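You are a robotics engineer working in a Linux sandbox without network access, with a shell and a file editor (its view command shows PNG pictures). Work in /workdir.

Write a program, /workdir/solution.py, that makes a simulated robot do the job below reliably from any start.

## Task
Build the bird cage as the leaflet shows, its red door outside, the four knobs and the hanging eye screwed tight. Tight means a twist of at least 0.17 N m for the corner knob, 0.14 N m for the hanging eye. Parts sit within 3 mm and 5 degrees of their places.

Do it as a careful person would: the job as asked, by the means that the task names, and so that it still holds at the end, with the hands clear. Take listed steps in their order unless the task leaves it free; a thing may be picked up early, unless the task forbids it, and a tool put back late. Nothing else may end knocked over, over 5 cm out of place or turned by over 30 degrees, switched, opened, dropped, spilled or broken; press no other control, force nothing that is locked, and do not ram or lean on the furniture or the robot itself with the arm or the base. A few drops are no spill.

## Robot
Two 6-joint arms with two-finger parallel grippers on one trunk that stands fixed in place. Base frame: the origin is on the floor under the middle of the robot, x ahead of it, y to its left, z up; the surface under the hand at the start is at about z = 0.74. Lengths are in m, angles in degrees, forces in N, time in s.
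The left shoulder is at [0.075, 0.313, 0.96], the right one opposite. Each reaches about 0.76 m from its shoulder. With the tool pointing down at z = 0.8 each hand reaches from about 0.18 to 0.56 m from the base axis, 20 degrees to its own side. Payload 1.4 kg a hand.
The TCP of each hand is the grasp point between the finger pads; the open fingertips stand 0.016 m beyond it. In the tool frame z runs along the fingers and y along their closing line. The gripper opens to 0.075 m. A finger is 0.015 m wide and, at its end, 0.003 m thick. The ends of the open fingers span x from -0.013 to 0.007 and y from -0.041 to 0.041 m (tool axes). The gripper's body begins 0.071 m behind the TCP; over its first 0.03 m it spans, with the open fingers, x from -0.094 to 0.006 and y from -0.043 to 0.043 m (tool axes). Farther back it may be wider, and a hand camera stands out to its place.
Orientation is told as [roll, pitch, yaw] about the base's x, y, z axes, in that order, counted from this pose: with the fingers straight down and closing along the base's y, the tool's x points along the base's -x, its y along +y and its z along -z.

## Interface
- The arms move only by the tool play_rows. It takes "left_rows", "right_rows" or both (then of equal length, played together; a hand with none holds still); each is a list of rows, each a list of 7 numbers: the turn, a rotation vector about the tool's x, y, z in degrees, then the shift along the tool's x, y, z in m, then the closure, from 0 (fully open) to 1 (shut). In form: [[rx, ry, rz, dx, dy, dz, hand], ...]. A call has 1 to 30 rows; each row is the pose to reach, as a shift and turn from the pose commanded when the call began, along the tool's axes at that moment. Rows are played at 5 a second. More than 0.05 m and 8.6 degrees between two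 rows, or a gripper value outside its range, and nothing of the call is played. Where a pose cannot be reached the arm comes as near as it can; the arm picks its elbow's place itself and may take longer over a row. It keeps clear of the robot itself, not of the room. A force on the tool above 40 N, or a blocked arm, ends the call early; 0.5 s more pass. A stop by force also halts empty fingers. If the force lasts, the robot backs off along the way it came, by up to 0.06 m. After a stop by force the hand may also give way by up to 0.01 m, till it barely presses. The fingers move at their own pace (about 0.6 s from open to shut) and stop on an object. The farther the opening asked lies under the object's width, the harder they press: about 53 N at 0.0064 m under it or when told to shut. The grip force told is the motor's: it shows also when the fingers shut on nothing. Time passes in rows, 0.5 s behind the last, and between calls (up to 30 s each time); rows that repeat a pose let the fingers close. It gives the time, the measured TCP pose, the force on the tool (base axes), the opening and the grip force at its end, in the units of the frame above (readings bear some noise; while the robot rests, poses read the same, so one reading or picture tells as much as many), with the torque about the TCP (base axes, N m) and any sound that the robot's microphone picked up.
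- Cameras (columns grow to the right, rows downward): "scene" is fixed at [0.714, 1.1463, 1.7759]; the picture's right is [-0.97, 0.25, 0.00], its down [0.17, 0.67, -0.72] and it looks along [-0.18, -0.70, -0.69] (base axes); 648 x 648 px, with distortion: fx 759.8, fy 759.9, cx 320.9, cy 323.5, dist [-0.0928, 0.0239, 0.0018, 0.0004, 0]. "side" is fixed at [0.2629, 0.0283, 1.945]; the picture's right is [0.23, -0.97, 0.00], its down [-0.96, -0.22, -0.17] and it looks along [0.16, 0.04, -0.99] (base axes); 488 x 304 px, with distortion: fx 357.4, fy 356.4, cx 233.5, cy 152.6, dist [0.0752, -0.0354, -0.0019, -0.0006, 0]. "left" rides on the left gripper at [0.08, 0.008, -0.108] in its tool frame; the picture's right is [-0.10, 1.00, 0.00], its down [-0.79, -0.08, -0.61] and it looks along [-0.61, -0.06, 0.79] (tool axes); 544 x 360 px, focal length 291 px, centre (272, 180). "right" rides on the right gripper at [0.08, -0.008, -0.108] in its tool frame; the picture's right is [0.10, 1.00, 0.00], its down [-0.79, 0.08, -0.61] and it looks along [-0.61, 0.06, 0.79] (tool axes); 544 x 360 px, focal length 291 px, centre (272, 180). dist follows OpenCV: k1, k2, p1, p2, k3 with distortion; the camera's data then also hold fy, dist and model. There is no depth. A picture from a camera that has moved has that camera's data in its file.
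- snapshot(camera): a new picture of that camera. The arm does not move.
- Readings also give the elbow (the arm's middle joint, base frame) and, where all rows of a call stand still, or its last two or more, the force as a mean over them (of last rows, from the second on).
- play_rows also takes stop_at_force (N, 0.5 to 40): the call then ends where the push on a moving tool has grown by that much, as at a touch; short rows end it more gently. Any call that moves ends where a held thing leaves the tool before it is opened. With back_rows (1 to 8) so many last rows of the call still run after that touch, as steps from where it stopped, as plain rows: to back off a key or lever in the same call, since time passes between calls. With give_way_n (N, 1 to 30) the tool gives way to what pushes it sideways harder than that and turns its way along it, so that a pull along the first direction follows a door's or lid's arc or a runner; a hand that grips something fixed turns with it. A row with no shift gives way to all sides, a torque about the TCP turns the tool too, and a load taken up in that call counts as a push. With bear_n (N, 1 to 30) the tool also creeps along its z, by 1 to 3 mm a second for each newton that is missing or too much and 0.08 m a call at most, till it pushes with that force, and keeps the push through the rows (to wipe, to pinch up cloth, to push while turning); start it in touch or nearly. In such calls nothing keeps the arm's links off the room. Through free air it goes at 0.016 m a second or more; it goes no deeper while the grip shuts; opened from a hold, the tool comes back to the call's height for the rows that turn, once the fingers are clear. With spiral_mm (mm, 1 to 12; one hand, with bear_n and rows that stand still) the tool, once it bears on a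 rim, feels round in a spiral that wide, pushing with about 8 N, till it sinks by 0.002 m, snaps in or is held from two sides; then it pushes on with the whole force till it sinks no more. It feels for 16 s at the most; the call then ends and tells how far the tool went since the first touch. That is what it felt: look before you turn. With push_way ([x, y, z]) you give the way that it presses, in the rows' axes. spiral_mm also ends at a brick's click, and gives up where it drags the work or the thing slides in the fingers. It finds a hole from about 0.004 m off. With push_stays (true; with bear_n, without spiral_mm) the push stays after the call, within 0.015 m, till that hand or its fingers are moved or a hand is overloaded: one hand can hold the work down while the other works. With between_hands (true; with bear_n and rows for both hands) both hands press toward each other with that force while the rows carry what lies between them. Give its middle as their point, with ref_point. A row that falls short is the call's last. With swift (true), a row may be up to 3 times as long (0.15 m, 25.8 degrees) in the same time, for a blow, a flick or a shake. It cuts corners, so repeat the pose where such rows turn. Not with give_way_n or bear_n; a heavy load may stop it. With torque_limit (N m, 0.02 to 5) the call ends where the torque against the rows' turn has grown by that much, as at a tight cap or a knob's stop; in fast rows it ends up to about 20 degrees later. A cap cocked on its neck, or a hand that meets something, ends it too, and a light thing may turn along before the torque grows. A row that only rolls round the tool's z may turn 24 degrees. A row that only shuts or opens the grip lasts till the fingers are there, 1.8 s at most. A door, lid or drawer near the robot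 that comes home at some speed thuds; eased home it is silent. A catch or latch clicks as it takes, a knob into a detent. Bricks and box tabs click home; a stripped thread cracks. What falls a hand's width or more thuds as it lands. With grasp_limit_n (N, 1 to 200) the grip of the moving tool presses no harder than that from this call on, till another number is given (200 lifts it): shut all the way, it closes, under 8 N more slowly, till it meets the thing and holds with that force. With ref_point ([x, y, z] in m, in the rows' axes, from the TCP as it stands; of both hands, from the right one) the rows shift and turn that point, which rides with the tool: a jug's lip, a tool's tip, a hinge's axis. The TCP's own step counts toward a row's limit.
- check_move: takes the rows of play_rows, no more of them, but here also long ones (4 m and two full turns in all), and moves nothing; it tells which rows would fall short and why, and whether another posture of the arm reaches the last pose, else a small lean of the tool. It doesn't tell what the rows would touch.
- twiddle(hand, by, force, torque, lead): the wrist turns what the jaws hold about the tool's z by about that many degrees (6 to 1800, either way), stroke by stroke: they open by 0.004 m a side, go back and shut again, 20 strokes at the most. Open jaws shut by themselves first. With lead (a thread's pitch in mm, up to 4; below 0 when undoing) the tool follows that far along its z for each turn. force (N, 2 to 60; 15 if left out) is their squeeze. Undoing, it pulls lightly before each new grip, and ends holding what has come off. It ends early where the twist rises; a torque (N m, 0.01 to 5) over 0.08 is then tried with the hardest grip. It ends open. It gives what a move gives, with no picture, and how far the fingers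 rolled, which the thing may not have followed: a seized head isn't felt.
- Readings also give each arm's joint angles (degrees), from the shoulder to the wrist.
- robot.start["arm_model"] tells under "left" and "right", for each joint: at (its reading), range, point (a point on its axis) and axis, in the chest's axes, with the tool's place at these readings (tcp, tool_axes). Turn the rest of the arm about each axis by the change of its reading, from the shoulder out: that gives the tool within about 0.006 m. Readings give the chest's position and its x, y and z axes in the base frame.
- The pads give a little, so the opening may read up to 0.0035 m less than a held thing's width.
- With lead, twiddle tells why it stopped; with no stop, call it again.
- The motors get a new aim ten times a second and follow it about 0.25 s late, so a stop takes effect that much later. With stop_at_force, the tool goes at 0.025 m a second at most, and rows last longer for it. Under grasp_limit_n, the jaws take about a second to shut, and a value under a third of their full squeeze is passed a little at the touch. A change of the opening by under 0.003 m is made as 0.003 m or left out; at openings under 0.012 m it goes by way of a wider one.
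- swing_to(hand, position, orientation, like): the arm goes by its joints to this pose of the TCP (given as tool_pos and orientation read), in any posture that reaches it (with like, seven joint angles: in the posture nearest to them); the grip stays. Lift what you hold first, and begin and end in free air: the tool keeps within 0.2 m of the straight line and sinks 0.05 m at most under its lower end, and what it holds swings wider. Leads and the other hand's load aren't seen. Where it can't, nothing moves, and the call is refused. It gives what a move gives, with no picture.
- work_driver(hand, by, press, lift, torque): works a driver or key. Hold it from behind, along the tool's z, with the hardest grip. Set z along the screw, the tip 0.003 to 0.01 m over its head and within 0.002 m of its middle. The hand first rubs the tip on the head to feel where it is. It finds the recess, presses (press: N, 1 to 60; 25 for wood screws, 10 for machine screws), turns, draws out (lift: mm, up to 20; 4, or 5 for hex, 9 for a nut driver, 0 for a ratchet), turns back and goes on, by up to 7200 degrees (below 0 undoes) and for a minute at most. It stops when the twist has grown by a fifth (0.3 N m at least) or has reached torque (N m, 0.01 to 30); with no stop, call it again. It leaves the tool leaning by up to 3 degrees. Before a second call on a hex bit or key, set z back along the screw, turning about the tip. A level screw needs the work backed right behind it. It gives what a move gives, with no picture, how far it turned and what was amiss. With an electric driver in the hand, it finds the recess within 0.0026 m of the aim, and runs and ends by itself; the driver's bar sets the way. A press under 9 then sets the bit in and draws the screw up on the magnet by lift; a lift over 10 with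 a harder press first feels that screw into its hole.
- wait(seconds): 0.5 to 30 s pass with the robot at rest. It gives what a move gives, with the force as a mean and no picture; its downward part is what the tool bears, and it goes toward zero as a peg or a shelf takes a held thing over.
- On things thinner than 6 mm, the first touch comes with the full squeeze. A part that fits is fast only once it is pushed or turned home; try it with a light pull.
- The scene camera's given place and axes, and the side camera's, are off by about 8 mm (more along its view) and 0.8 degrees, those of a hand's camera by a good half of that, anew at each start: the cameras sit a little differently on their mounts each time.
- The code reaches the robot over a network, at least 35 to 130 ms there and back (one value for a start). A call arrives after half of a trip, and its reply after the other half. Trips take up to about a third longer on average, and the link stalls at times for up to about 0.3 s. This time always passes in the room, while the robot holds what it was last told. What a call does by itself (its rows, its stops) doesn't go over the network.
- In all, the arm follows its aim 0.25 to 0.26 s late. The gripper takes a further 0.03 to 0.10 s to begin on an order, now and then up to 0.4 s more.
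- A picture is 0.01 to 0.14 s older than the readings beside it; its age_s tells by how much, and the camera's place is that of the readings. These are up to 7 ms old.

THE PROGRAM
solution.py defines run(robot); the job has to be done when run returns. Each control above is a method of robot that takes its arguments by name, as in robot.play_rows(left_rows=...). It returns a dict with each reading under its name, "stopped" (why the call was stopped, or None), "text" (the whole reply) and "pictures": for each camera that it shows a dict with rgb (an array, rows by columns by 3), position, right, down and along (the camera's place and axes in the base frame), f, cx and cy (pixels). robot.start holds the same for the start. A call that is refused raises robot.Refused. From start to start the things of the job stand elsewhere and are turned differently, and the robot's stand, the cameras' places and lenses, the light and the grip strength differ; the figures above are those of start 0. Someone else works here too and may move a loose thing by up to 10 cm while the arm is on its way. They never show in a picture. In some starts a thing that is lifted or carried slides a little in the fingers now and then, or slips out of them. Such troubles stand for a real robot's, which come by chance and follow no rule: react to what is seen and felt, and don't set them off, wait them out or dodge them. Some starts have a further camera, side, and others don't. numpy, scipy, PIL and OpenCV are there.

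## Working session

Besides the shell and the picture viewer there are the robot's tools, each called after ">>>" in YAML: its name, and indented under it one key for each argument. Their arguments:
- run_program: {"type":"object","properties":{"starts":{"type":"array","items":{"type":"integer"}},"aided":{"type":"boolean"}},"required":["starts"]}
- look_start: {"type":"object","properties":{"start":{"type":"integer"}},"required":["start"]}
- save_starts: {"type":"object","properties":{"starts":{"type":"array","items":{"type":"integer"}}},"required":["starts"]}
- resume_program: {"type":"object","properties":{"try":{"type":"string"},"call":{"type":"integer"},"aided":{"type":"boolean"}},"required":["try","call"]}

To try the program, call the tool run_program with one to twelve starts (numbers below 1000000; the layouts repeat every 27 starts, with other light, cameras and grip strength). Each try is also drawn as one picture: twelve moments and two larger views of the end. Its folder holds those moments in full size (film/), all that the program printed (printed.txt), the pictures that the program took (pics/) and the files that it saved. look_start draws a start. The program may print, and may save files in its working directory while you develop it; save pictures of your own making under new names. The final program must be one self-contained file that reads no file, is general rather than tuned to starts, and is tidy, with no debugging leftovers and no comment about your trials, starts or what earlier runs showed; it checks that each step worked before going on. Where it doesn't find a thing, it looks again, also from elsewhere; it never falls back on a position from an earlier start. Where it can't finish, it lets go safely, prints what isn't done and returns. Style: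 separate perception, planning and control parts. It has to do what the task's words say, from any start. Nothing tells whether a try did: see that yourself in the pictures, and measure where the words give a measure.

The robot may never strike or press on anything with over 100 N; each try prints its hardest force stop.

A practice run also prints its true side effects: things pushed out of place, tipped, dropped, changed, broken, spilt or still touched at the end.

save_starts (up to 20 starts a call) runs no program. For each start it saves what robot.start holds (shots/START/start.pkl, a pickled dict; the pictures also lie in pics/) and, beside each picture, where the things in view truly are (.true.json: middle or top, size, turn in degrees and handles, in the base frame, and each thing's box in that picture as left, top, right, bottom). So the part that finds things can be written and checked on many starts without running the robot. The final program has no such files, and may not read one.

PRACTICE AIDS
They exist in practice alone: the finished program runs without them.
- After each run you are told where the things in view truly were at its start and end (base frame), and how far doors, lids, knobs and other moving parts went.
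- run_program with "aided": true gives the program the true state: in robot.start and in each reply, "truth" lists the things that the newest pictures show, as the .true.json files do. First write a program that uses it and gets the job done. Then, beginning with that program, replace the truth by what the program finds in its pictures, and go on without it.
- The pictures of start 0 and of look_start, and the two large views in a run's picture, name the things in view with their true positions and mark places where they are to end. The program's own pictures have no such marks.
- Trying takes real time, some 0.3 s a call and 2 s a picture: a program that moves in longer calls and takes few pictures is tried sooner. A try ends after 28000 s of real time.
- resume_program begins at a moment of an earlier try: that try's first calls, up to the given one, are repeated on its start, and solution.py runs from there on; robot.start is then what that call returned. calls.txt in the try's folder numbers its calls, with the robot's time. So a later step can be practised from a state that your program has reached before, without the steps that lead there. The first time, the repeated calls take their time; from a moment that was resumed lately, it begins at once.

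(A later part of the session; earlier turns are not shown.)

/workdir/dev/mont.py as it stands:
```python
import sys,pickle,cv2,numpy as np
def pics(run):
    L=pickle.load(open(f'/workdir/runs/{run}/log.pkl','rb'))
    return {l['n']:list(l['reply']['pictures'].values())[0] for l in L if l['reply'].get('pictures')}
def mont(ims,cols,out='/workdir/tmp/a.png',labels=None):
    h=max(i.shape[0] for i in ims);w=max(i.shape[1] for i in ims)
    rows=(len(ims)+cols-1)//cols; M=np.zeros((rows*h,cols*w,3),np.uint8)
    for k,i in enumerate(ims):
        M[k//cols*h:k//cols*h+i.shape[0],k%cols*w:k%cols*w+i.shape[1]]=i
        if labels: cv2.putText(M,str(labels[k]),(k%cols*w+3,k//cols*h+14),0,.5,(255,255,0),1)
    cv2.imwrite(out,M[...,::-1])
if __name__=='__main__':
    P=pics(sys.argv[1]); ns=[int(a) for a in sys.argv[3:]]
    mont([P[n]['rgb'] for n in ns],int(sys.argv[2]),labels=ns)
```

```bash
cd /workdir; cat src/k_fit.py src/l_job.py
```

```text
# ---------------------------------------------------------------------------- control: putting in and screwing on

class Fitter(Worker):
    """Puts the parts into their seats, and screws them tight."""

    def mind_cage(self, picture):
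        """Has the fixed camera look for the cage if a hand's picture that should show it does not."""
        self.track_cage(picture)
        base, supports = self.things["base"], picture.supports
        seen = [supports[one] for one in self.world.family(base) if one in supports and one.kind.radius > 0.06]
        if seen and max(seen) < 1.3 * SUPPORTED and np.mean(seen) < SUPPORTED:
            self.confirm("scene", base)
            raise Trouble("the cage does not show where it was thought to be")

    def watch(self, thing, target, poses):
        """Sends the free hand to where its camera best shows a held thing and what it goes into."""
        hand, idle = thing.parent.hand, other(thing.parent.hand)
        space = self.planner.space(arm=hand, poses=self.tools[hand].arm.inverse(np.array(poses)))
        for distances in ((0.12, 0.26 + thing.kind.radius), (0.25, 0.45)):
            q, cameras = self.planner.views(idle, thing.pose()[:3, 3], distances, space, 6000, 200)
            if len(q) > 5:
                break
        chosen = self.world.rng.permutation(len(q))[:30]
        doubts = [self.world.foresee(idle, q[i], cameras[i], thing, self.world.family(target)) for i in chosen]
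        log("views", len(q), np.sort(doubts)[:5] * 1000)
        for i in chosen[np.argsort(doubts)[:3]]:
            corners = self.planner.path(idle, q[i])
            if corners is not None:
                self.rig.travel(idle, corners)
                return

    def locate(self, thing, target, poses):
        """Looks from side to side until it is known well enough where a held part is over its target."""
        hand = thing.parent.hand
        for _ in range(3):
            self.watch(thing, target, poses)
            self.mind_cage(self.regard(other(hand), thing))
            self.regard(hand, thing)
            log("  doubt", round(self.world.doubt(thing, target) * 1000, 2))
            if self.world.doubt(thing, target) < 0.0007:
                break

    def insert(self, thing, target, seat, way):
        """Lowers a held part into a seat on a target, probing round the seat if it does not go in at once, and leaves it there."""
        tool, hand, mouth = thing.parent, thing.parent.hand, way.mouth
        trim, probe, planned = 0.8 * self.rig.sag(hand), np.zeros(3), target.pose() @ seat @ inv(thing.local)

        def goal(height, share=0.0):
            if astray(target.pose() @ seat @ inv(thing.local), planned, 0.014, (7 if thing.kind.radius > 0.05 else 15) * DEG):
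                raise Trouble(f"the {thing.name} or its seat has moved")
            return target.pose() @ pose(height * EZ + share * way.aside + probe) @ seat @ inv(thing.local)

        def offset():
            return gap(inv(target.pose()) @ thing.pose(), seat)

        def height():
            tool.strain(0.3 * DEG)
            self.jostle()
            thing.loosen(spread((0.5, 0.1, 0.5), 1), thing.grasp.centre)
            for camera in (other(hand), hand):
                self.regard(camera, thing)
            log("  seen", mm(offset()))
            return offset()[2]

        def entered():
            """Whether the part shows below the mouth of its guide, and then follows the hand farther down it."""
            if height() > max(mouth - 0.003, (mouth + way.thread) / 2):
                return False
            for z in (z for z in (mouth - 0.014, mouth - 0.03) if z > way.thread):
                self.rig.glide(hand, goal(z), 0.006, trim)
                log("stage", round(z * 1000), mm(offset()))
                if offset()[2] > z + 0.007:
                    return False
            return True

        self.make_room(hand, [goal(way.thread), goal(mouth)])
        poses = [goal(z) for z in np.linspace(way.thread, mouth + way.headroom, 5)]
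        self.watch(thing, target, poses)
        self.mind_cage(self.regard(other(hand), thing))
        log("top", mm(offset()), trim / DEG)
        for attempt in range(9):
            above = mouth + 0.04 * thing.kind.radius + (0.0045 if attempt else 0.008)
            probe[:] = rot_z(2.4 * attempt) @ EX * 0.0007 * math.sqrt(max(attempt - 1, 0))
            self.rig.swoop(hand, goal(mouth + HEADROOM, 0.6), goal(above, 0.3), goal(above, 0.3), trim)
            trim += self.rig.miss(hand, goal(above, 0.3), 0.005) / (1.3 + attempt / 2)
            log("hover", mm(offset()))
            if attempt % 3 == 0:
                self.locate(thing, target, poses)
            else:
                self.regard(other(hand), thing)
            log("  seen", mm(offset()))
            self.rig.swoop(hand, goal(mouth + HEADROOM, 0.3), goal(mouth + 0.005), goal(mouth - 0.006), trim)
            log("down", mm(offset()))
            if entered():
                break
            tool.strain(0.3 * DEG)
        else:
            raise Trouble(f"the {thing.name} does not go in")
        for beyond in (0.002, 0.008):
            self.rig.glide(hand, goal(way.thread - beyond), 0.008, trim)
            log("bottom", mm(offset()), self.rig.reply[f"{hand}_contact_force"])
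            if height() < way.thread + min(0.0045, (mouth - way.thread) / 2):
                break
        thing.attach(target)
        self.let_go(hand, thing.grasp.opening)
        self.judge(thing, pose(way.thread * EZ) @ seat)
        log("  left", mm(offset()), tru(self, thing))

    def judge(self, thing, seat):
        """Learns from both hands' pictures whether a part that has been let go has sunk to its seat or has stuck where it was."""
        self.jostle()
        pictures = [self.look(hand, [one for one in self.world.known() if one is not thing]) for hand in HANDS]
        saved, outcomes = self.world.belief.save(), []
        for local in [seat] + [thing.local] * int(gap(thing.local, seat)[2] > 0.002):
            self.world.belief.restore(saved)
            thing.reset(thing.parent, local, spread((0.7, 0.7, 0.8 if thing.kind.swings else 0.4), (0.6, 0.6, 1.5)))
            supports = [support for picture in pictures for support in self.world.observe(picture, [thing]).values()]
            level = self.world.profile(pictures, thing, EZ, np.zeros(1))[0]
            outcomes.append((sum(supports) + level, max(supports, default=1), self.world.belief.save()))
        log("  judge", [np.round(one[:2], 2) for one in outcomes])
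        _, support, estimate = max(outcomes, key=lambda outcome: outcome[0])
        self.world.belief.restore(estimate)
        if support < 0.7 * SUPPORTED:
            self.world.lose(thing)
            raise Trouble(f"the {thing.name} is not in its seat")

    def seated(self, thing, target, seats, way):
        """Whether a part that no hand holds is down in one of the seats."""
        local = inv(target.pose()) @ thing.pose()
        return not isinstance(thing.parent, Tool) and any(
            np.linalg.norm(local[:2, 3] - seat[:2, 3]) < 0.004 and local[2, 3] - seat[2, 3] < way.thread + 0.0035
            and tilt_of(local) < (12 if way.thread else 4) * DEG for seat in seats)

    def fit(self, thing, target, seats, way, liking=None):
        """Takes a part to one of the given seats on a target and puts it in."""
        if not self.seated(thing, target, seats, way):
            turns_ = [pose(R=rot_z(k * 15 * DEG)) for k in range(24)] if way.thread else thing.kind.twins[::len(thing.kind.twins) // 8 or 1]
            choices = [seat @ turn for seat in seats for turn in turns_]
            goals = [self.planner.site(thing, target.pose() @ pose(way.thread * EZ) @ seat, way.mouth - way.thread + way.headroom,
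                                       target.pose()[:3, :3] @ way.aside) for seat in choices]
            site = self.bring(thing, goals, np.repeat(liking, len(turns_)) if liking else 0.0)
            checkpoint(self, "over")
            self.insert(thing, target, next(seat for seat, goal in zip(choices, goals) if goal is site), way)
            if not self.seated(thing, target, seats, way):
                raise Trouble(f"the {thing.name} is not down in its seat")
        thing.attach(target)

    def tighten(self, thing, seat):
        """Screws a part that sits on its thread down to its seat, until it twice running takes more than the twist asked."""
        firm, ring = 0, thing.kind is KINDS["eye"]
        for bout in range(9 if ring else 1):
            firm = self.screw(thing, seat, firm, ring and bout > 0 and thing.local[2, 3] - seat[2, 3] < 0.003)
            if firm == 2:
                break
        self.jostle()
        thing.loosen(spread((0.3, 0.3, 1.5), 1))
        for hand in HANDS:
            self.look(hand)
        log("  screwed", firm, mm(gap(thing.local, seat)))
        if firm < 2 or thing.local[2, 3] - seat[2, 3] > 0.0035:
            raise Trouble(f"the {thing.name} does not come tight on its seat")

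    def screw(self, thing, seat, firm, by_faces):
        """Turns a part stroke by stroke with one hand, and counts on how many strokes in a row have met the twist asked.

        A ring that runs free is taken by its faces and across its rim in turn; only its faces take a real twist."""
        base, kind, ring = self.things["base"], thing.name.split()[0], thing.kind is KINDS["eye"]
        (hand, grasp), start, swing = self.planner.strokes(thing, base.pose() @ seat, yaw_of(thing.local) if by_faces else None)
        log("strokes", hand, round(tilt_of(grasp.tool @ pose(R=TOOL_DOWN)) / DEG), start / DEG, swing / DEG)
        tool, trim, idle = self.tools[hand], np.zeros(6), [0.07]

        def place(angle):
            local = pose((*(thing.local[:2, 3] + seat[:2, 3]) / 2, max(thing.local[2, 3], seat[2, 3])), rot_z(angle))
            return base.pose() @ local @ grasp.tool

        def arc(a, b, step):
            return [place(angle) for angle in a + (b - a) * ramped(int(abs(b - a) / step) + 3)]

        def grip_angle():
            """The angle nearest to the stroke's start at which the pads meet the part squarely."""
            if by_faces:
                return start - wrap(start - yaw_of(thing.local), math.pi)
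            return start - (start - yaw_of(thing.local) + 12 * DEG) % (math.pi / 2) + 12 * DEG if ring else start

        def reached():
            return start - swing / 2 + wrap(yaw_of(inv(base.pose()) @ tool.pose() @ inv(grasp.tool)) - start + swing / 2)

        self.go_home(other(hand))
        self.approach(thing, hand, lambda: place(grip_angle()), grasp.opening)
        for stroke in range(int(8 * 2 * math.pi / swing)):
            first, force, twist = grip_angle(), SCREW_GRIPS[kind], TWISTS[kind]
            end, pace = min(start - swing, first - 10 * DEG), (3 if firm or by_faces else 7) * DEG
            stopped = self.rig.stroke(hand, 0, force, arc(first, end, pace), trim, torque_limit=twist) or ""
            torque, across = self.rig.reply[f"{hand}_wrist_torque"][2], ring and (tool.opening > 0.024 or "left the tool" in stopped)
            met = "torque" in stopped or torque > np.median(idle) + 1.3 * twist or bool(across and stopped)
            if stopped and not met or not (across or grasp.fills(tool.opening) or ring and tool.opening > grasp.width):
                self.let_go(hand, grasp.opening)
                raise Trouble(f"the {hand} hand has lost the {thing.name}")
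            firm, idle = firm + 1 if met and not across else 0, idle + [torque] * (not met)
            log(" stroke", stroke, round(tool.opening * 1000, 1), round((first - reached()) / DEG), round(torque, 2), firm,
                mm(gap(tool.pose(), place(reached()))), self.rig.reply[f"{hand}_contact_force"])
            if firm == 1:
                self.rig.stroke(hand, 0, force, arc(reached(), max(reached() - 15 * DEG, end - 5 * DEG), 3 * DEG), trim)
                log("   extra", self.rig.reply[f"{hand}_wrist_torque"][2])
            sunk = PITCH * (first - reached()) / (2 * math.pi)
            thing.local = pose(thing.local[:3, 3] - sunk * EZ, rot_z(reached() + across * math.pi / 2))
            thing.loosen(spread((0.1, 0.1, 0.3), (0.3, 0.3, 15 if met else 5)))
            if firm == 2 or by_faces or ring and met:
                break
            if self.rig.stroke(hand, grasp.opening, 200, arc(reached(), grip_angle(), 8 * DEG), trim):
                raise Trouble(f"the {hand} hand has met something at the {thing.name}")
            trim += 0.3 * self.rig.miss(hand, place(grip_angle()))
            if ring or stroke % 3 == 0:
                self.jostle()
                self.look(hand)
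                log("     ", mm(gap(thing.local, seat)))
        self.let_go(hand, grasp.opening)
        self.look(hand)
        return firm


# ---------------------------------------------------------------------------- the job

RANK = {"knob": 1, "short": -3, "cup": 1, "perch": 1}


class Builder(Fitter):
    """Builds the cage in the order of the leaflet."""

    def __init__(self, robot):
        super().__init__(robot)
        self.done = []

    def loose_parts(self):
        parts = [thing for thing in self.world.known() if thing.parent is self.world.room and thing.kind.pinches and thing.name != "base"]
        return sorted(parts, key=lambda thing: thing.kind.radius)

    def in_the_way(self, spot):
        space = Space([(CAGE, spot)])
        return [thing for thing in self.loose_parts()
                if space.gaps(carried(thing.kind, thing.pose())[None, :, :3], thing.kind.balls[:, 3])[0] < 0.012]

    def choose_spot(self):
        """A place for the cage that both arms reach, with little in the way."""
        x = max(0.40, self.things["table"].pose()[0, 3] - 0.27)
        most = min(self.things["rack"].pose()[1, 3] - 0.265, 0.03)
        return min((flat_pose(x, y, CAGE_YAW) for y in np.linspace(min(most, -0.01), most, 5)),
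                   key=lambda T: sum(0.5 + 10 * thing.kind.radius for thing in self.in_the_way(T)) + 20 * abs(T[1, 3]))

    def gather(self):
        """Fetches, as far as it can be done now, the parts that the cage would shut in."""
        for thing in self.loose_parts():
            if abs(thing.middle()[1]) < 0.25 and not self.planner.in_reach(thing, thing.pose()):
                with contextlib.suppress(*FAULTS):
                    self.persist(self.put_aside, thing, tries=3)

    def clear_spot(self, spot):
        """Takes away what lies where the cage is to stand; the tray goes into the base if there is no other room for it."""
        for thing in self.in_the_way(spot):
            with contextlib.suppress(*FAULTS):
                self.persist(self.put_aside, thing, tries=2)
        for thing in self.in_the_way(spot):
            self.persist(self.build_in if thing.name == "tray" else self.put_aside, thing)

    def place_base(self, base, spot):
        """Carries the base to its spot, with a hand on each of two rods."""
        holds, way = self.planner.carriage(base, [spot @ twin for twin in base.kind.twins])
        for hand, grasp in holds:
            self.approach(base, hand, lambda: base.pose() @ grasp.tool, grasp.opening)
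        if not all([grasp.fills(self.rig.shut(hand, grasp.force)) for hand, grasp in holds]):
            raise Trouble("a hand missed the base")
        try:
            for start, end in zip((base.pose(), *way[1:-1]), way[1:-1]):
                self.rig.bear(holds, start, end, 0.014)
        finally:
            hand, grasp = holds[0]
            over = self.tools[hand].pose() @ inv(grasp.tool) if self.rig.reply["stopped"] else way[-2]
            base.reset(self.world.room, flat_pose(*over[:2, 3], yaw_of(over)), spread((5, 5, 0.1), (0.05, 0.05, 3)))
            self.rig.bear(holds, over, shifted(base.pose(), -0.002 * EZ), 0.008)
            for hand, grasp in holds:
                self.rig.open(hand, grasp.opening)
        for hand, grasp in holds:
            self.let_go(hand, grasp.opening)
        for hand in HANDS:
            self.confirm(hand, base)
        base.local = base.kind.nearest_twin(base.local, spot)
        miss = gap(base.pose(), spot)
        log("base", mm(miss), tru(self, base))
        if np.linalg.norm(miss[:2]) > 0.02 or abs(miss[5]) > 8 * DEG:
            raise Trouble("the base has not come to its place")

    def empty_seats(self, thing):
        """The seats for a part's kind that no other part has taken, the farthest from the left arm first."""
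        base, kind = self.things["base"], thing.name.split()[0]
        taken = [one.local[:2, 3] for one in self.world.all(kind) if one.parent is base and one is not thing]
        seats = [seat for seat in SEATS[kind] if all(np.linalg.norm(seat[:2, 3] - place) > 0.02 for place in taken)]
        return sorted(seats, key=lambda seat: -np.linalg.norm((base.pose() @ seat)[:2, 3] - (0.06, 0.3)))

    def build_in(self, thing):
        """Fits a part to an empty seat of its kind."""
        kind, seats = thing.name.split()[0], self.empty_seats(thing)
        self.fit(thing, self.things["doorway" if kind == "door" else "base"], seats, WAYS[kind],
                 [RANK.get(kind, 3) * rank for rank in range(len(seats))])

    def screw_on(self, thing):
        self.build_in(thing)
        seat = min(self.empty_seats(thing), key=lambda seat: np.linalg.norm(seat[:3, 3] - thing.local[:3, 3]))
        self.tighten(thing, seat)

    def park(self, doorway):
        """Lays the doorway on the short panels' empty holders, where it no longer hides the long panel."""
        self.bring(doorway, [Site(self.things["rack"].pose() @ local, 0.03, "rack") for local in SHELF])

    def steps(self):
        """The steps after the base, in their order."""
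        every, knobs = self.world.all, sorted(self.world.all("knob"), key=lambda knob: -abs(knob.middle()[1]))
        return ([(self.build_in, thing) for kind in ("tray", "cup", "perch", "post", "short") for thing in every(kind)]
                + [(self.park, self.things["doorway"])]
                + [(self.build_in, self.things[name]) for name in ("long", "doorway", "door", "roof")]
                + [(self.screw_on, thing) for thing in knobs + every("eye")])

    def lay_out(self):
        """Makes room for the cage, and puts its base there; takes it back if something has come to lie under it."""
        base, spot = self.things["base"], self.choose_spot()
        self.planner.reserved, origin = [(CAGE, spot)], base.pose()
        log("site", spot[:2, 3], [t.name for t in self.in_the_way(spot)])
        self.gather()
        for _ in range(3):
            self.clear_spot(spot)
            self.persist(self.place_base, base, spot)
            if tilt_of(base.pose()) < 2 * DEG:
                return self.gather()
            self.persist(self.place_base, base, origin)
            self.tour()
            self.catch_up(base)
        raise Trouble("the base does not stand level")

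    def assemble(self):
        for step, thing in self.steps():
            if (step, thing) not in self.done:
                self.persist(step, thing)
                self.done.append((step, thing))

    def undone(self):
        return [thing.name for step, thing in self.steps() if step != self.park and (step, thing) not in self.done]

    def stand_back(self):
        """Sets down what the hands still hold, and takes them clear of the work."""
        for hand in HANDS:
            thing = self.world.held(hand)
            with contextlib.suppress(*FAULTS):
                if thing:
                    self.persist(self.put_aside, thing, tries=2)
        for hand in HANDS * 2:
            try:
                self.go_home(hand)
            except FAULTS:
                with contextlib.suppress(*FAULTS):
                    self.withdraw(hand)


def run(robot):
    builder = Builder(robot)
    try:
        builder.survey(robot.start)
        checkpoint(builder, "survey")
        builder.lay_out()
        builder.assemble()
        print("The cage is built; its knobs and its eye are tight.")
    except FAULTS as trouble:
        print(f"Stopped because {trouble}. Not in place or not tight: {', '.join(builder.undone())}.")
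    builder.stand_back()
```

```bash
cd /workdir; cat dev/t.py; cat dev/env.py; cat dev/ed.py
```

```text
from env import *
cage.log=lambda *a:print('   ',*a) if 'score' in a[0] else 0; cage.mm=mm; cage.show=show; cage.tru=lambda *a:''
run,ck,a,b,name=sys.argv[1:6]; a,b=int(a),int(b)
w=upgrade(undump(f'/workdir/runs/{run}/ck/T{ck}.pkl')); k=w.things[name]; near=k.middle(); w.world.lose(k)
calls=[int(l[1:].split()[0]) for l in open(f'/workdir/runs/{run}/trace.txt') if l[0]=='#' and ' snapshot ' in l]
pics=[]
for t in w.tools.values(): t.read(t.readings_at(home(t.arm)),.075)
for n in calls:
    if a<=n<=b:
        p=replay(w,run,n); w.world.observe(p); pics.append(p)
        if p.name in HANDS: t=w.tools[p.name]; t.read(t.readings_at(home(t.arm)),.075)
print([p.name[0] for p in pics])
F=w.finder; charts=F.charts(pics); kind=k.kind
allowed=lambda places:F.on_table(places)&(np.linalg.norm(places[:,:2]-near[:2],axis=1)<.15)
t0=time.time(); found=F.search(kind,charts,allowed)
for s,T in found[:2]: found+=F.search(kind,charts,allowed,apply(T,kind.middle))
found.sort(key=lambda p:-p[0]); print(time.time()-t0)
d=lambda s,T:f'{s:5.1f} {(apply(T,kind.middle)*1000).round()} {yaw_of(T)/DEG:5.0f} {tilt_of(T)/DEG:4.0f} {T[2,:3].round(2)}'
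res=[]
for s,T in found[:12]: res.append(F.prop(kind,charts,T)); print(d(s,T),'->',d(*res[-1]))
print(time.time()-t0)
s,T=max(res,key=lambda p:p[0]); k.reset(w.world.room,T,ON_TABLE); k.known=True
best=sorted(pics,key=lambda p:np.linalg.norm(p.place[:3,3]-k.middle()))
ims=[overlay(w.world,p,1,[name])[:290,:,::-1] for p in best if p.name in HANDS and p.shows(p.project(apply(inv(p.place),k.middle()[None])),50).all()][:3]
cv2.imwrite(f'/workdir/tmp/b{name}.png',np.hstack(ims+[ims[0]*0]*(3-len(ims))))
import os
os.environ['OMP_NUM_THREADS']='1';os.environ['OPENBLAS_NUM_THREADS']='1'
import glob,pickle,json,time,sys
_s=''.join(open(f).read() for f in sorted(glob.glob('/workdir/src/*.py')))
if open('/workdir/dev/cage.py').read()!=_s: open(f'/tmp/c{os.getpid()}','w').write(_s); os.system(f'cp /tmp/c{os.getpid()} /workdir/dev/c{os.getpid()}; mv /workdir/dev/c{os.getpid()} /workdir/dev/cage.py')
import cage,harness
from harness import *
np.set_printoptions(precision=2,suppress=True,linewidth=200)
from mont import mont
def start_of(n): return pickle.load(open(f'/workdir/shots/{n}/start.pkl','rb'))
def reading_of(d,h):
    T=pose(d[h+'_tool_pos'],Rotation.from_euler('xyz',d[h+'_orientation'],degrees=True).as_matrix()@TOOL_DOWN)
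    return Kinematics(h).inverse(T)
def world_of(d):
    w=World()
    for h in HANDS: w.tools[h].read(reading_of(d,h),d[h+'_opening']); w.tools[h].lash[:]=0
    return w
def truth(start):
    T={}
    for f in glob.glob(f'/workdir/shots/{start}/pics/*.true.json'):
        for t in json.load(open(f))['things']: T[(t['name'],tuple(t['centre']))]=t
    nm={'cage base':'base','cage floor insert':'tray','short cage panel':'short','long cage panel':'long','doorway cage panel':'doorway','corner post':'post','perch':'perch','seed cup':'cup','cage roof':'roof','cage door':'door'}
    return [(nm[t['name']],t) for t in T.values()]
def ideal(rack=(.63,.33)):
    w=World()
    def put(n,T,par=None): t=w.things[n]; t.reset(par or w.room,T,ON_TABLE); t.known=True; return t
    r=put('rack',flat_pose(*rack,0)); put('table',pose((.0055,-.264,0)),r); put('leaflet',flat_pose(rack[0]+.13,rack[1]-.31,0))
    for n,T in SLOTS.items(): put(n,T,r)
    for t in w.tools.values(): t.arm.foot[:3,:3]=np.eye(3)
    w.put=put; P=Planner(w); P.surveyed=True
    return w,P
def replay(w,run,n):
    """the picture of a run's call, with the arm's reading taken from its camera data"""
    d=glob.glob(f'/workdir/runs/{run}*')[0]; calls=[int(l[1:].split()[0]) for l in open(d+'/trace.txt') if l[0]=='#' and ' snapshot ' in l]
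    fs=sorted((f for f in glob.glob(d+'/pics/*.png') if not f.split('/')[-1].startswith('000')),key=lambda f:int(f.split('/')[-1].split('_')[0]))
    if len(fs)!=len(calls): print('COUNT',len(fs),len(calls))
    f=fs[calls.index(n)]; cam=f[:-4].split('_')[-1]; j=json.load(open(f[:-4]+'.json')); j['rgb']=cv2.imread(f)[...,::-1].copy()
    if cam in HANDS:
        k=Kinematics(cam); w.tools[cam].read(k.inverse(Picture(j).given@inv(k.mount)),w.tools[cam].opening)
    return w.world.take(cam,j)
def sub(f,a,b):
    f='/workdir/src/'+f.replace('.py','')+'.py'; s=open(f).read(); assert s.count(a)==1,(f,a,s.count(a)); open(f,'w').write(s.replace(a,b))
def between(f,a,b,new):
    """replaces from a up to (not including) b"""
    f='/workdir/src/'+f.replace('.py','')+'.py'; s=open(f).read(); assert s.count(a)==1,(f,a,s.count(a)); i=s.index(a); j=s.index(b,i+len(a)) if b else len(s); open(f,'w').write(s[:i]+new+s[j:])
```

```bash
cd /workdir; cat src/h_plan.py
```

```text
# ---------------------------------------------------------------------------- planning

SWEEP = np.array([0.45, 0.45, 0.35, 0.25, 0.2, 0.12])  # how far the hand goes per radian of each joint
MARGIN, ELBOW_ROOM, STANDOFF, FAR = 0.014, 0.01, 0.05, 0.05
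NO_LOAD, BULKY = np.zeros((0, 4)), 100  # a load is a list of balls


class Trouble(Exception):
    """A step did not go as it should."""


class NoWay(Trouble):
    """No chain of holds takes a thing to its place."""


FAULTS = (Trouble, ValueError, IndexError)  # the last two come from computations that find no answer


def other(hand):
    return HANDS[hand == "left"]


def travel(a, b):
    return np.linalg.norm((a - b) * SWEEP, axis=-1)


def carried(kind, T):
    """The balls that enclose a part at the pose T."""
    return np.column_stack([apply(T, kind.balls[:, :3]), kind.balls[:, 3]])


def lowest(poses, balls):
    """How far down balls reach that ride on each of some poses."""
    return functools.reduce(np.minimum, (poses[..., 2, :] @ (*ball[:3], 1) - ball[3] for ball in balls))


def backed(tool, distance):
    return tool @ pose(-distance * EZ)


def astray(T, planned, distance, angle):
    move = gap(T, planned)
    return np.linalg.norm(move[:3]) > distance or np.linalg.norm(move[3:]) > angle


def line(start, end, count):
    """Poses that go evenly from one to another."""
    return np.array([nudge(start, gap(end, start) * share) for share in np.linspace(0, 1, count)])


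def slid(kind, T, point, shift):
    """The pose that a part on the table slides to from T when one of its points is taken along by a shift."""
    for step in [shift / 6] * 6:
        x, y, _ = point - apply(T, kind.middle)
        T = shifted(turned(T, rot_z((x * step[1] - y * step[0]) / (x * x + y * y + 0.3 * kind.radius ** 2)), point), step)
        point = point + step
    return T


class Space:
    """The solids, and the balls of an arm, that something has to keep clear of."""

    def __init__(self, placed, centres=np.zeros((0, 3)), radii=np.zeros(0)):
        self.placed, self.centres, self.radii, self.tried = placed, centres, radii, {}
        corners = np.array([apply(T, (s.lo + s.hi + CORNERS * (s.hi - s.lo)) / 2) for s, T in placed]).reshape(-1, 8, 3)
        self.lo, self.hi, self.into = corners.min(1), corners.max(1), [inv(T) for _, T in placed]

    def gaps(self, centres, radii, far=FAR):
        """For each row of balls the least gap, as far as it is under the given distance."""
        points, radii = centres.reshape(-1, 3), np.tile(radii, len(centres))
        least, reach = np.full(len(points), far), radii[:, None] + far
        lo, hi = points - reach, points + reach
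        for i in np.flatnonzero(((self.lo < hi.max(0)) & (self.hi > lo.min(0))).all(1)):
            near = np.flatnonzero(((lo < self.hi[i]) & (hi > self.lo[i])).all(1))
            if len(near):
                least[near] = np.minimum(least[near], self.placed[i][0].distance(apply(self.into[i], points[near])) - radii[near])
        if len(self.centres):
            near = np.flatnonzero(((lo < self.centres.max(0) + 0.05) & (hi > self.centres.min(0) - 0.05)).all(1))
            least[near] = np.minimum(least[near], (cdist(points[near], self.centres) - self.radii).min(1) - radii[near])
        return least.reshape(len(centres), -1).min(1)

    def clearance(self, arm, q, opening, load=NO_LOAD, far=FAR, own=True):
        """For rows of joint angles, how far an arm and its load are from the rest and from each other."""
        centres, radii = arm.body(q, opening, load)
        links, hand = np.flatnonzero(arm.link < 3), np.r_[len(arm.link) - 9, len(radii) - len(load):len(radii):5]
        apart = np.linalg.norm(centres[:, links, None] - centres[:, None, hand], axis=3) - radii[links, None] - radii[hand]
        return np.minimum(self.gaps(centres, radii, far), apart.min((1, 2)) if own else far)


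# A place for a part, how far above and beside it the part is free, and the pose that it topples into from there.
Site = collections.namedtuple("Site", "pose lift kind aside rest", defaults=(0.0, None))


class Planner:
    """Finds free paths, and chains of holds that take a part from where it is to where it should be."""

    def __init__(self, world):
        self.world, self.rng, self.surveyed, self.reserved = world, np.random.default_rng(2), False, []
        self.tried = collections.defaultdict(list)

    def space(self, without=(), arm=None, poses=None):
        """All that is known but some things, and with one of the arms, as it stands or at given joint angles."""
        holders = (self.world.room, self.world.tools.get(arm))
        placed = [(thing.kind.shape, thing.pose()) for thing in self.world.solids()
                  if thing.line()[-1].parent in holders and not any(one in without for one in thing.line())]
        placed.append((STAND, np.eye(4)))
        if self.world.things["table"].known:
            placed.append((SURROUNDS, self.world.things["table"].pose()))
        if not self.surveyed:
            placed.append((UNSEEN, np.eye(4)))
        if arm is None:
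            return Space(placed)
        tool = self.world.tools[arm]
        centres, radii = tool.arm.body(tool.joints() if poses is None else poses, tool.opening)
        radii = 1.15 * radii + ELBOW_ROOM * (np.arange(len(radii)) < len(tool.arm.balls))
        return Space(placed, centres.reshape(-1, 3), np.tile(radii, len(centres)))

    def load(self, hand):
        thing = self.world.held(hand)
        return carried(thing.kind, thing.local) if thing else NO_LOAD

    def effort(self, hand, q):
        """A cost that grows toward the joints' limits and is infinite beyond them."""
        room = joint_room(q - self.world.tools[hand].errors[0]) / DEG
        stretch = np.maximum(q[..., 1] - 25 * DEG, 0) / (50 * DEG)
        return np.where(room > 3, 1.5 * np.exp(-(np.maximum(room, 3) - 3) / 5) + stretch, np.inf)

    def path(self, hand, goal):
        """Joint angles between which the arm can go straight to get to the goal, or None."""
        tool, space, load = self.world.tools[hand], self.space(arm=other(hand)), self.load(hand)
        ends = np.array([tool.joints(), goal])
        tight = space.clearance(tool.arm, ends, tool.opening, load)
        margin = wanted = MARGIN + (0.012 if len(load) > BULKY else 0)

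        def free_share(a, b):
            q = np.linspace(a, b, int(travel(a, b) / 0.012) + 2)
            need = np.minimum(wanted, (tight - 0.002 + 0.2 * travel(q[:, None], ends)).min(1))
            for first in range(0, len(q), 8):
                touching = space.clearance(tool.arm, q[first:first + 8], tool.opening, load, wanted + MM) < need[first:first + 8]
                if touching.any():
                    return 0.8 * max(first + touching.argmax() - 1, 0) / len(q)
            return 1.0

        if free_share(*ends) == 1:
            return ends
        for count, wanted in ((250, margin), (200, 0.7 * margin), (400, 0.5 * margin)):
            way = joined(ends, self.waypoints(hand, ends, count), free_share)
            if way is not None:
                return straightened(way, free_share)
        return None

    def waypoints(self, hand, ends, count):
        """Joint angles to try a path through: above and round its ends, and scattered between them."""
        arm = self.world.tools[hand].arm
        steps = [(0, 0, z) for z in (0.06, 0.13, 0.2, 0.3, 0.03)] + [(-0.05, 0, 0.02), (0, 0.06, 0.02), (0, -0.06, 0.02)]
        near = [shifted(T, step) for step in steps for T in arm.forward(ends)]
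        near += [backed(T, distance) for T in arm.forward(ends) for distance in (0.04, 0.09)]
        between = ends[0] + (ends[1] - ends[0]) * self.rng.choice((0, 0.2, 0.4, 0.6, 0.8, 1), (count, 1))
        between += self.rng.uniform(0.1, 1, (count, 1)) * (self.rng.normal(size=(count, 6)) * (15, 12, 14, 16, 14, 18)
                                                           + (0, -20, 0, -14, 0, 0)) * DEG
        nodes = np.vstack([arm.inverse(np.array(near)), between])
        return nodes[np.isfinite(self.effort(hand, nodes))]

    def site(self, thing, T, least=0.03, aside=0.0):
        """A site at the pose T, with the lift that frees the part from what stands round it."""
        balls, lifts = carried(thing.kind, T), np.arange(least, 0.24, 0.01)
        gaps = self.space([thing]).gaps(balls[:, :3] + aside + lifts[:, None, None] * EZ, balls[:, 3], 0.018)
        return Site(T, lifts[np.argmax(gaps - (0.02 if len(balls) > BULKY else 0.12) * lifts)], "seat", aside)

    def reach(self, hand, grasps, sites):
        """The cost of each grasp at each site, as far as the joints and the table allow it."""
        arm = self.world.tools[hand].arm
        tools = np.array([site.pose for site in sites]) @ np.array([grasp.tool for grasp in grasps])[:, None]
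        lifts = np.broadcast_to([site.lift for site in sites], tools.shape[:2])
        balls = np.vstack([arm.balls[arm.link == 6], arm.finger[:2]])
        cost = np.where(lowest(tools, balls) > TABLE_Z, 0.0, np.inf)
        for back, up in ((0, 0), (0, 1), (STANDOFF, 0)):
            open_ = np.isfinite(cost)
            poses = backed(tools[open_], back)
            poses[:, 2, 3] += up * lifts[open_]
            cost[open_] = np.maximum(cost[open_], self.effort(hand, arm.inverse(poses)))
        return cost

    def access(self, space, hold, site):
        """A cost for the tightness of going to a grasp at a site and lifting from it; infinite where it touches."""
        arm, grasp = self.world.tools[hold.hand].arm, hold.grasp
        tool = site.pose @ grasp.tool
        key = hold.hand, grasp.opening, site.lift, tuple(np.rint(tool[:3] * ((40, 40, 40, 700),)).ravel())
        if key not in space.tried:
            near = space.clearance(arm, arm.inverse(line(tool, backed(tool, STANDOFF), 4)), grasp.opening, far=0.015).min()
            if near > 0.002 and site.lift:
                q = arm.inverse(line(tool, shifted(tool, site.lift * EZ), int(site.lift / 0.025) + 2))
                near = min(near, space.clearance(arm, q, grasp.width, far=0.015).min())
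            space.tried[key] = 1.5 * math.exp(-(near - 0.002) / 0.004) if near > 0.002 else math.inf
        return space.tried[key]

    def passing(self, space, giver, taker, site):
        """Whether one hand can take a part from the other at a site."""
        for mover, still in ((taker, giver), (giver, taker)):
            arm = self.world.tools[still.hand].arm
            centres, radii = arm.body(arm.inverse(site.pose @ still.grasp.tool), still.grasp.width)
            if self.access(Space(space.placed, centres[0], radii * 1.1 + 0.002), mover, site) == math.inf:
                return False
        return True

    def choices(self, grasps, sites):
        """All holds that reach one of the sites, with their costs there."""
        holds, costs = [], []
        for hand in HANDS:
            cost = self.reach(hand, grasps, sites) + np.array([grasp.cost for grasp in grasps])[:, None]
            chosen = np.flatnonzero(np.isfinite(cost).any(1))
            holds += [Hold(hand, grasps[i]) for i in chosen]
            costs.append(cost[chosen])
        return holds, np.vstack(costs)

    def table(self, holds, sites):
        """The cost of each hold at each site."""
        cost = np.empty((len(holds), len(sites)))
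        for hand in {hold.hand for hold in holds} if sites else ():
            rows = [i for i, hold in enumerate(holds) if hold.hand == hand]
            cost[rows] = self.reach(hand, [holds[i].grasp for i in rows], sites)
        return cost

    def staleness(self, thing, holds):
        """A cost for each hold that is like one with which the thing was to be picked up before."""
        return np.array([[sum(2.5 * math.exp(-np.sum(((hold.grasp.tool - old.grasp.tool)[:3] * (1, 1, 1, 30)) ** 2))
                              for old in self.tried[thing] if old.hand == hold.hand)] for hold in holds]).reshape(-1, 1)

    def route(self, thing, goals, liking=0.0, makeshifts=None, most=math.inf):
        """The legs of the cheapest way for a thing to one of the goal sites, each a hold and the site it leads to.

        With makeshifts, a function that makes grasps for a thing as it lies, the way has a single leg."""
        space, start, held = self.space([thing]), self.site(thing, thing.pose()), isinstance(thing.parent, Tool)
        access = functools.cache(lambda hold, k: self.access(space, hold, goals[k] if k >= 0 else start) if k >= 0 or not held else 0)
        firsts, first_costs = ([self.world.hold(thing)], np.zeros((1, 1))) if held else self.choices(
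            makeshifts(thing) if makeshifts else thing.kind.grasps, [start])
        first_costs += self.staleness(thing, firsts)
        totals, best = first_costs + self.table(firsts, goals) + liking, (most, None)
        for i, k in zip(*np.unravel_index(np.argsort(totals, axis=None), totals.shape)):
            if totals[i, k] >= best[0] - 0.2 or len(space.tried) > 4000:
                break
            if access(firsts[i], -1) < math.inf and totals[i, k] + access(firsts[i], -1) + access(firsts[i], k) < best[0]:
                best = totals[i, k] + access(firsts[i], -1) + access(firsts[i], k), [(firsts[i], goals[k])]
        if best[0] > 6 and not makeshifts:
            entries = self.usable(firsts, first_costs, lambda hold, k: access(hold, -1))
            best = min(best, self.relay(thing, space, entries, goals, liking, access), key=lambda option: option[0])
        log("route", thing.name, round(best[0], 1), show(best[1]))
        if best[1] is None:
            raise NoWay(f"there is no way to bring the {thing.name} to its place")
        self.tried[thing] += [] if held else [best[1][0][0]]
        return best[1]

    def usable(self, holds, costs, access):
        """A varied choice of the holds that are free at a site, with their costs."""
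        found, tries = {}, collections.Counter()
        order = np.argsort(costs + self.rng.uniform(0, 2.5, costs.shape), axis=None)
        for i, k in zip(*np.unravel_index(order[:np.isfinite(costs).sum()], costs.shape)):
            hold = holds[i]
            if hold not in found and tries[hold.hand] < 500:
                tries[hold.hand] += 1
                if access(hold, k) < math.inf:
                    found[hold] = costs[i, k] + access(hold, k)
                    tries[hold.hand] += 9
        return found

    def relay(self, thing, space, entries, goals, liking, access):
        """The cost and the legs of the cheapest chain of holds from an entry to a goal, changing on the table or between the hands."""
        if not entries:
            return math.inf, None
        kind, rests = thing.kind, self.resting_sites(thing, thing.kind.stands)
        airs, drops = self.air_sites(thing, space) if kind.radius < 0.15 else [], [self.leaning(thing, site) for site in rests]
        lasts, last_costs = self.choices(kind.grasps, goals)
        holds = [*entries, *self.usable(lasts, last_costs + liking, access)]
< truncated lines 276-363 >
..., tool in self.world.tools.items()]).any(0)]
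            if len(tools):
                centres = palm[:, :3] @ tools[:, :3, :3].transpose(0, 2, 1) + tools[:, None, :3, 3]
                yield from tools[space.gaps(centres, palm[:, 3], 0.003) > 0.002]

    def rough_grasps(self, thing):
        """Grasps that take a thing as it lies, wherever the pads meet it at two places that face each other."""
        kind, arm, found = thing.kind, self.world.tools["left"].arm, []
        for tool in itertools.islice(self.low_poses(thing, kind.radius / 2, min(2 * kind.radius + 0.01, FULL_OPENING), (0, 0.4)), 7000):
            tool = inv(thing.pose()) @ tool
            points = apply(inv(tool), kind.points)
            x, y, z = points.T
            swept = (x < 0.006) & (x > 0.88 * z - 0.0175) & (z < 0.014)
            bitten = swept & (z < 0.010)
            if bitten.mean() > 0.15 and np.ptp(y[swept]) - 0.002 < np.ptp(y[bitten]) < FULL_OPENING - 0.009:
                width, middle, slope = np.ptp(y[bitten]), (y[bitten].max() + y[bitten].min()) / 2, abs(thing.pose()[2] @ tool[:, 1])
                spots = [points[bitten & (k * (y - middle) > width / 2 - MM) & (k * kind.normals @ tool[:3, 1] > 0.85)] for k in PAIR]
                tool, askew = tool @ pose(middle * EY), cdist(*(spot[:, ::2] for spot in spots)).min(initial=1) / width
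                hold = pinch(apply(tool, 0.006 * EZ) / MM, tool[:3, 1], width / MM, force=30, flat=None)
                grasp = Grasp(tool, hold, width + 0.018, 4 * slope + 60 * abs(x.mean()) + 20 * width + 2 * (1 - bitten.mean()))
                fingers = arm.fingers(grasp.opening)
                if askew < 0.25 and (kind.shape.distance(apply(tool, fingers[:, :3])) > fingers[:, 3] + 0.002).all():
                    found.append(grasp)
        return found or kind.grasps

    def scoops(self, thing):
        """Grasps that take a flat thing by a raised edge, with one finger under it; the pads then turn it square."""
        kind, opening, found = thing.kind, 0.03, []
        fingers = self.world.tools["left"].arm.fingers(opening)
        for tool in itertools.islice(self.low_poses(thing, 0.8 * kind.radius, opening, (0.78, 1), 1.0, 60), 60000):
            tool = inv(thing.pose()) @ tool
            x, y, z = apply(inv(tool), kind.points).T
            swept = (x < 0.007) & (x > 0.88 * z - 0.0185) & (z < 0.016)
            bitten, askew = swept & (z < 0.008), math.acos(min(abs(tool[1, 1]), 1))
            if askew < 40 * DEG and bitten.sum() > 12 and np.ptp(kind.points[swept, 1]) < 0.005 and np.abs(y[swept]).max() < opening / 2:
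                room = (kind.shape.distance(apply(tool, fingers[:, :3])) - fingers[:, 3]).min()
                if room > 0.002:
                    cost = 3 * askew + 2 * math.exp(-room / 0.004) + 20 / bitten.sum()
                    found.append(Grasp(tool, pinch(kind.points[bitten].mean(0) * (1, 0, 1) / MM, EY, 4), opening, cost))
        log("scoops", len(found))
        if not found:
            raise NoWay(f"no finger gets under the {thing.name}")
        return found

    def shoves(self, thing):
        """Pushes that the shut fingers can give a thing: the tool's first pose, its shift, and the pose that the thing slides to."""
        kind, fingers, table = thing.kind, self.world.tools["left"].arm.fingers(0.0), self.world.things["table"]
        points, space = apply(thing.pose(), kind.points[::3]), self.space([thing, table])
        for tool in self.low_poses(thing, kind.radius + 0.015, 0.0, (0, 1)):
            balls = apply(tool, fingers[:, :3])
            gaps = cdist(balls, points) - fingers[:, 3:]
            i, j = np.unravel_index(gaps.argmin(), gaps.shape)
            toward = unit(points[j] - balls[i])
            if 0.003 < gaps[i, j] < 0.008 and toward[2] > -0.85:
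                way, length = rot_z(self.rng.uniform(-0.5, 0.5)) @ unit(toward * (1, 1, 0)), self.rng.uniform(0.02, 0.06)
                end = slid(kind, thing.pose(), points[j], length * way)
                if (space.gaps(carried(kind, end)[None, :, :3], kind.balls[:, 3])[0] > 0
                        and (np.abs(apply(inv(table.pose()) @ end, kind.middle)) < table.kind.shape.hi - 0.05)[:2].all()):
                    yield tool, (length + gaps[i, j] / (toward @ way)) * way, end

    def shove(self, thing):
        """The hold, the shift and the thing's last pose for the push that leaves it easiest to take, also if it goes less far."""
        options, space, start, kind = list(itertools.islice(self.shoves(thing), 1200)), self.space([thing]), thing.pose(), thing.kind
        costs = np.zeros(len(options))
        for share in (0.65, 1) if options else ():
            sites = [Site(nudge(start, share * gap(end, start)), 0.03, "table") for _, _, end in options]
            odds = sum(np.exp(-self.reach(hand, kind.grasps[::len(kind.grasps) // 300 or 1], sites)).sum(0) for hand in HANDS)
            x, y, _ = np.array([apply(site.pose, kind.middle) for site in sites]).T
            costs += 50 * np.maximum(np.hypot(x - 0.06, np.abs(y) - 0.3), 0.45) - np.log1p(odds)
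        for i in np.argsort(costs):
            tool, shift, end = options[i]
            grasp = Grasp(inv(start) @ tool, pinch(kind.middle / MM, EY, 0), 0.0, 0.0)
            stops = [Site(shifted(start, share * shift), 0.03, "table") for share in (0, 0.5, 1)]
            for hold in (Hold(hand, grasp) for hand in HANDS):
                if self.reach(hold.hand, [grasp], stops).max() < 3 and all(self.access(space, hold, stop) < math.inf for stop in stops):
                    log("shove", len(options), round(odds[i], 1), show([(hold, stops[0])]), shift * 1000, mm(gap(end, start)))
                    return hold, shift, end
        raise NoWay(f"no hand gets behind the {thing.name}")

    def hands_apart(self, holds):
        """For each pair of holds a cost for the nearness of the hands; infinite for the same hand or where they meet."""
        arm = self.world.tools["left"].arm
        shapes = [np.vstack([arm.balls[arm.link == 6], arm.fingers(hold.grasp.opening)[::2]]) for hold in holds]
        centres = np.array([apply(hold.grasp.tool, balls[:, :3]) for hold, balls in zip(holds, shapes)])
        radii, left = shapes[0][:, 3], np.array([hold.hand == "left" for hold in holds])
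        cost = np.full((len(holds), len(holds)), np.inf)
        for i in np.flatnonzero(left) if not left.all() else ():
            gaps = (cdist(centres[~left].reshape(-1, 3), centres[i]) - radii).min(1).reshape(-1, len(radii)) - radii
            cost[i, ~left] = cost[~left, i] = np.where(gaps.min(1) > 0.005, 3 * np.exp(-gaps.min(1) / 0.008), np.inf)
        return cost

    def resting_sites(self, thing, rests, count=400):
        """Free places on the table where the thing can be set down in one of some resting poses."""
        kind, table = thing.kind, self.world.things["table"]
        if not rests:
            return []
        space = Space(self.space([thing, table]).placed + (self.reserved if kind is not KINDS["base"] else []))
        places = self.rng.uniform((0.28, -0.55, -math.pi), (0.64, 0.65, math.pi), (4000, 3))
        poses = np.array([flat_pose(*place) @ rests[self.rng.integers(len(rests))] for place in places])
        balls = kind.balls[self.rng.permutation(len(kind.balls))[:60]]
        centres = balls[:, :3] @ poses[:, :3, :3].transpose(0, 2, 1) + poses[:, None, :3, 3]
        inside = (np.abs(apply(inv(table.pose()), centres)) < table.kind.shape.hi - 0.025)[..., :2].all((1, 2))
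        centres[..., 2] = np.maximum(centres[..., 2], TABLE_Z + 0.012)
        poses = poses[inside][space.gaps(centres[inside], balls[:, 3] * 0, 0.031) > 0.03][:count]
        if len(kind.balls) > len(balls) and len(poses):
            poses = poses[space.gaps(np.array([apply(T, kind.balls[:, :3]) for T in poses]), kind.balls[:, 3], 0.016) > 0.015]
        return [Site(T, 0.04, "table") for T in poses]

    def tipped(self, thing, site, lean, height=0.0):
        """A site at which a part is let go leaning some way, just over the table, so that it topples to another site."""
        points = thing.kind.points
        T = turned(site.pose, rot(lean * rot_z(self.rng.uniform(0, 2 * math.pi)) @ EX), site.pose[:3, 3])
        foot = points[(points @ T[2, :3]).argmin()]
        return site._replace(pose=shifted(T, (*apply(site.pose, foot)[:2], TABLE_Z + height) - apply(T, foot)), rest=site.pose)

    def leaning(self, thing, site):
        """For a part that is to stand at a site, a site with one of the leans that it rights by itself."""
        upright = thing.kind.leans and tilt_of(site.pose) < tilt_of(thing.kind.stands[0]) + 0.1
        return self.tipped(thing, site, self.rng.choice(thing.kind.leans) * DEG) if upright else site

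    def in_reach(self, thing, T):
        """Whether a hand gets at a thing at the pose T when the cage stands in its place."""
        site, space = Site(T, 0.04, "table"), Space(self.space([thing, self.world.things["base"]]).placed + self.reserved)
        holds, costs = self.choices(thing.kind.grasps, [site])
        order = np.argsort(costs[:, 0] + self.rng.uniform(0, 2.5, len(holds)))
        return any(self.access(space, holds[i], site) < 1.1 for i in order[:500])

    def air_sites(self, thing, space, count=700):
        """Free places in the air, between the arms, for a handover."""
        kind, sites = thing.kind, []
        upright = Rotation.from_rotvec(self.rng.normal(size=(count // 2, 3)) * 0.3) * Rotation.from_euler(
            "z", self.rng.uniform(0, 2 * math.pi, count // 2))
        for R in np.concatenate([upright.as_matrix(), Rotation.random(count, self.rng).as_matrix()]):
            middle = self.rng.uniform((0.33, -0.12, 0.88), (0.55, 0.12, 1.15))
            if space.gaps(middle[None, None], np.array([kind.radius]))[0] > 0.03:
                sites.append(Site(pose(middle - R @ kind.middle, R), 0.0, "air"))
        return sites

    def strokes(self, thing, T, yaw=None):
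        """The best hold for screwing a part that sits at the pose T, the turn about its axis to begin at, and the turn to make.

        With a yaw, the stroke begins there or half a turn from there, and may be short."""
        space, options, step = self.space([thing]), [], 10 * DEG
        angles = (yaw or 0.0) - np.arange(36) * step
        sites = [Site(T @ pose(R=rot_z(angle)), 0.0, "seat") for angle in angles]
        grasps = [Grasp(shifted(grasp.tool, 0.002 * EZ), grasp.hold, grasp.opening, 0.0) for grasp in thing.kind.grasps
                  if grasp.hold is thing.kind.pinches[0] and grasp.tool[2, 2] < -0.2 and grasp.tool[:3, 1] @ grasp.across > 0
                  and grasp.opening == grasp.width + grasp.hold[5][0]]
        choices = list(itertools.product(range(36), thing.kind.swings) if yaw is None else itertools.product((0, 18), range(20, 91, 10)))
        for hand in HANDS:
            arm = self.world.tools[hand].arm
            for grasp, costs in zip(grasps, self.reach(hand, grasps, sites)):
                near = np.flatnonzero(costs < 2)
                if len(near):
                    gaps = space.clearance(arm, arm.inverse(np.array([sites[k].pose @ grasp.tool for k in near])), grasp.opening)
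                    costs[near] += np.where(gaps > 0.0015, np.exp(-gaps / 0.002), np.inf)
                for first, count in choices:
                    worst = costs[(first + np.arange(count // 10 + 1)) % 36].max()
                    if worst < 2:
                        options.append((worst + 200 / count + grasp.tool[2, 2], Hold(hand, grasp), angles[first], count * DEG))
        if not options:
            raise Trouble(f"no hand can turn the {thing.name}")
        return min(options, key=lambda option: option[0])[1:]

    def views(self, hand, target, distances, space, count=1500, wanted=80):
        """Joint angles, the nearest first, at which a hand's camera has a free sight of a point."""
        tool, mount = self.world.tools[hand], self.world.cameras[hand].local
        heading, dip, roll, distance = self.rng.uniform((-2.6, 0.15, -1.0, distances[0]), (2.6, 1.5, 1.0, distances[1]), (count, 4)).T
        R = turns(2, heading - math.pi / 2) @ turns(0, -math.pi / 2 - dip) @ turns(2, roll)
        cameras = np.tile(np.eye(4), (count, 1, 1))
        cameras[:, :3, :3], cameras[:, :3, 3] = R @ rot_x(-15 * DEG), target - R[:, :, 2] * distance[:, None]
        q = tool.arm.inverse(cameras @ inv(mount))
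        cost = self.effort(hand, q) * 0.3 + np.nan_to_num(travel(q, tool.joints()))
        order, free = np.argsort(cost)[:np.isfinite(cost).sum()], []
        for first in range(0, len(order), 100):
            part = order[first:first + 100]
            free += list(part[space.clearance(tool.arm, q[part], tool.opening, self.load(hand)) > 0.02])
            if len(free) > wanted:
                break
        return q[free], cameras[free]


def soft_least(first, second):
    """For each pair of a row from one table and a row from another, about the least sum of their costs in one column."""
    odds = np.exp(-3 * first).astype(np.float32) @ np.exp(-3 * second).astype(np.float32).T
    with np.errstate(divide="ignore"):
        return np.maximum(-np.log(odds).astype(float) / 3 + 1, 0)


def joined(ends, samples, free_share):
    """Grows a tree of free legs from each of two ends toward the samples; gives the way by which the trees meet, or None."""
    trees = [[[end]] for end in ends]

    def grow(tree, target):
        branch = min(tree, key=lambda branch: travel(branch[-1], target))
        share = free_share(branch[-1], target)
        if share:
            tree.append(branch + [branch[-1] + share * (target - branch[-1])])
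        return share

    for sample, side in itertools.product(samples, (0, 1)):
        if grow(trees[side], sample) and grow(trees[1 - side], trees[side][-1][-1]) == 1:
            return np.array(trees[0][-1] + trees[1][-1][-2::-1])
    return None


def straightened(way, free_share):
    """Cuts the corners of a way where that is free."""
    nodes = np.vstack([np.linspace(a, b, 3, endpoint=False) for a, b in zip(way, way[1:])] + [way[-1:]])
    costs, sound = travel(nodes[:, None], nodes) + 0.04, {(k, k + 1) for k in range(len(nodes))}
    while True:
        chosen = shortest(costs, 0, len(nodes) - 1)
        leg = next((leg for leg in zip(chosen, chosen[1:]) if leg not in sound), None)
        if leg is None:
            return nodes[chosen]
        if free_share(*nodes[list(leg)]) == 1:
            sound.add(leg)
        else:
            costs[leg] = np.inf


def shortest(costs, start, end):
    """The nodes on the cheapest way through a table of costs, or None."""
    distances, before = csgraph.dijkstra(np.where(np.isfinite(costs), costs, 0), indices=start, return_predecessors=True)
    way = [end]
    while np.isfinite(distances[end]) and way[0] != start:
        way.insert(0, before[way[0]])
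    return way if np.isfinite(distances[end]) else None
```

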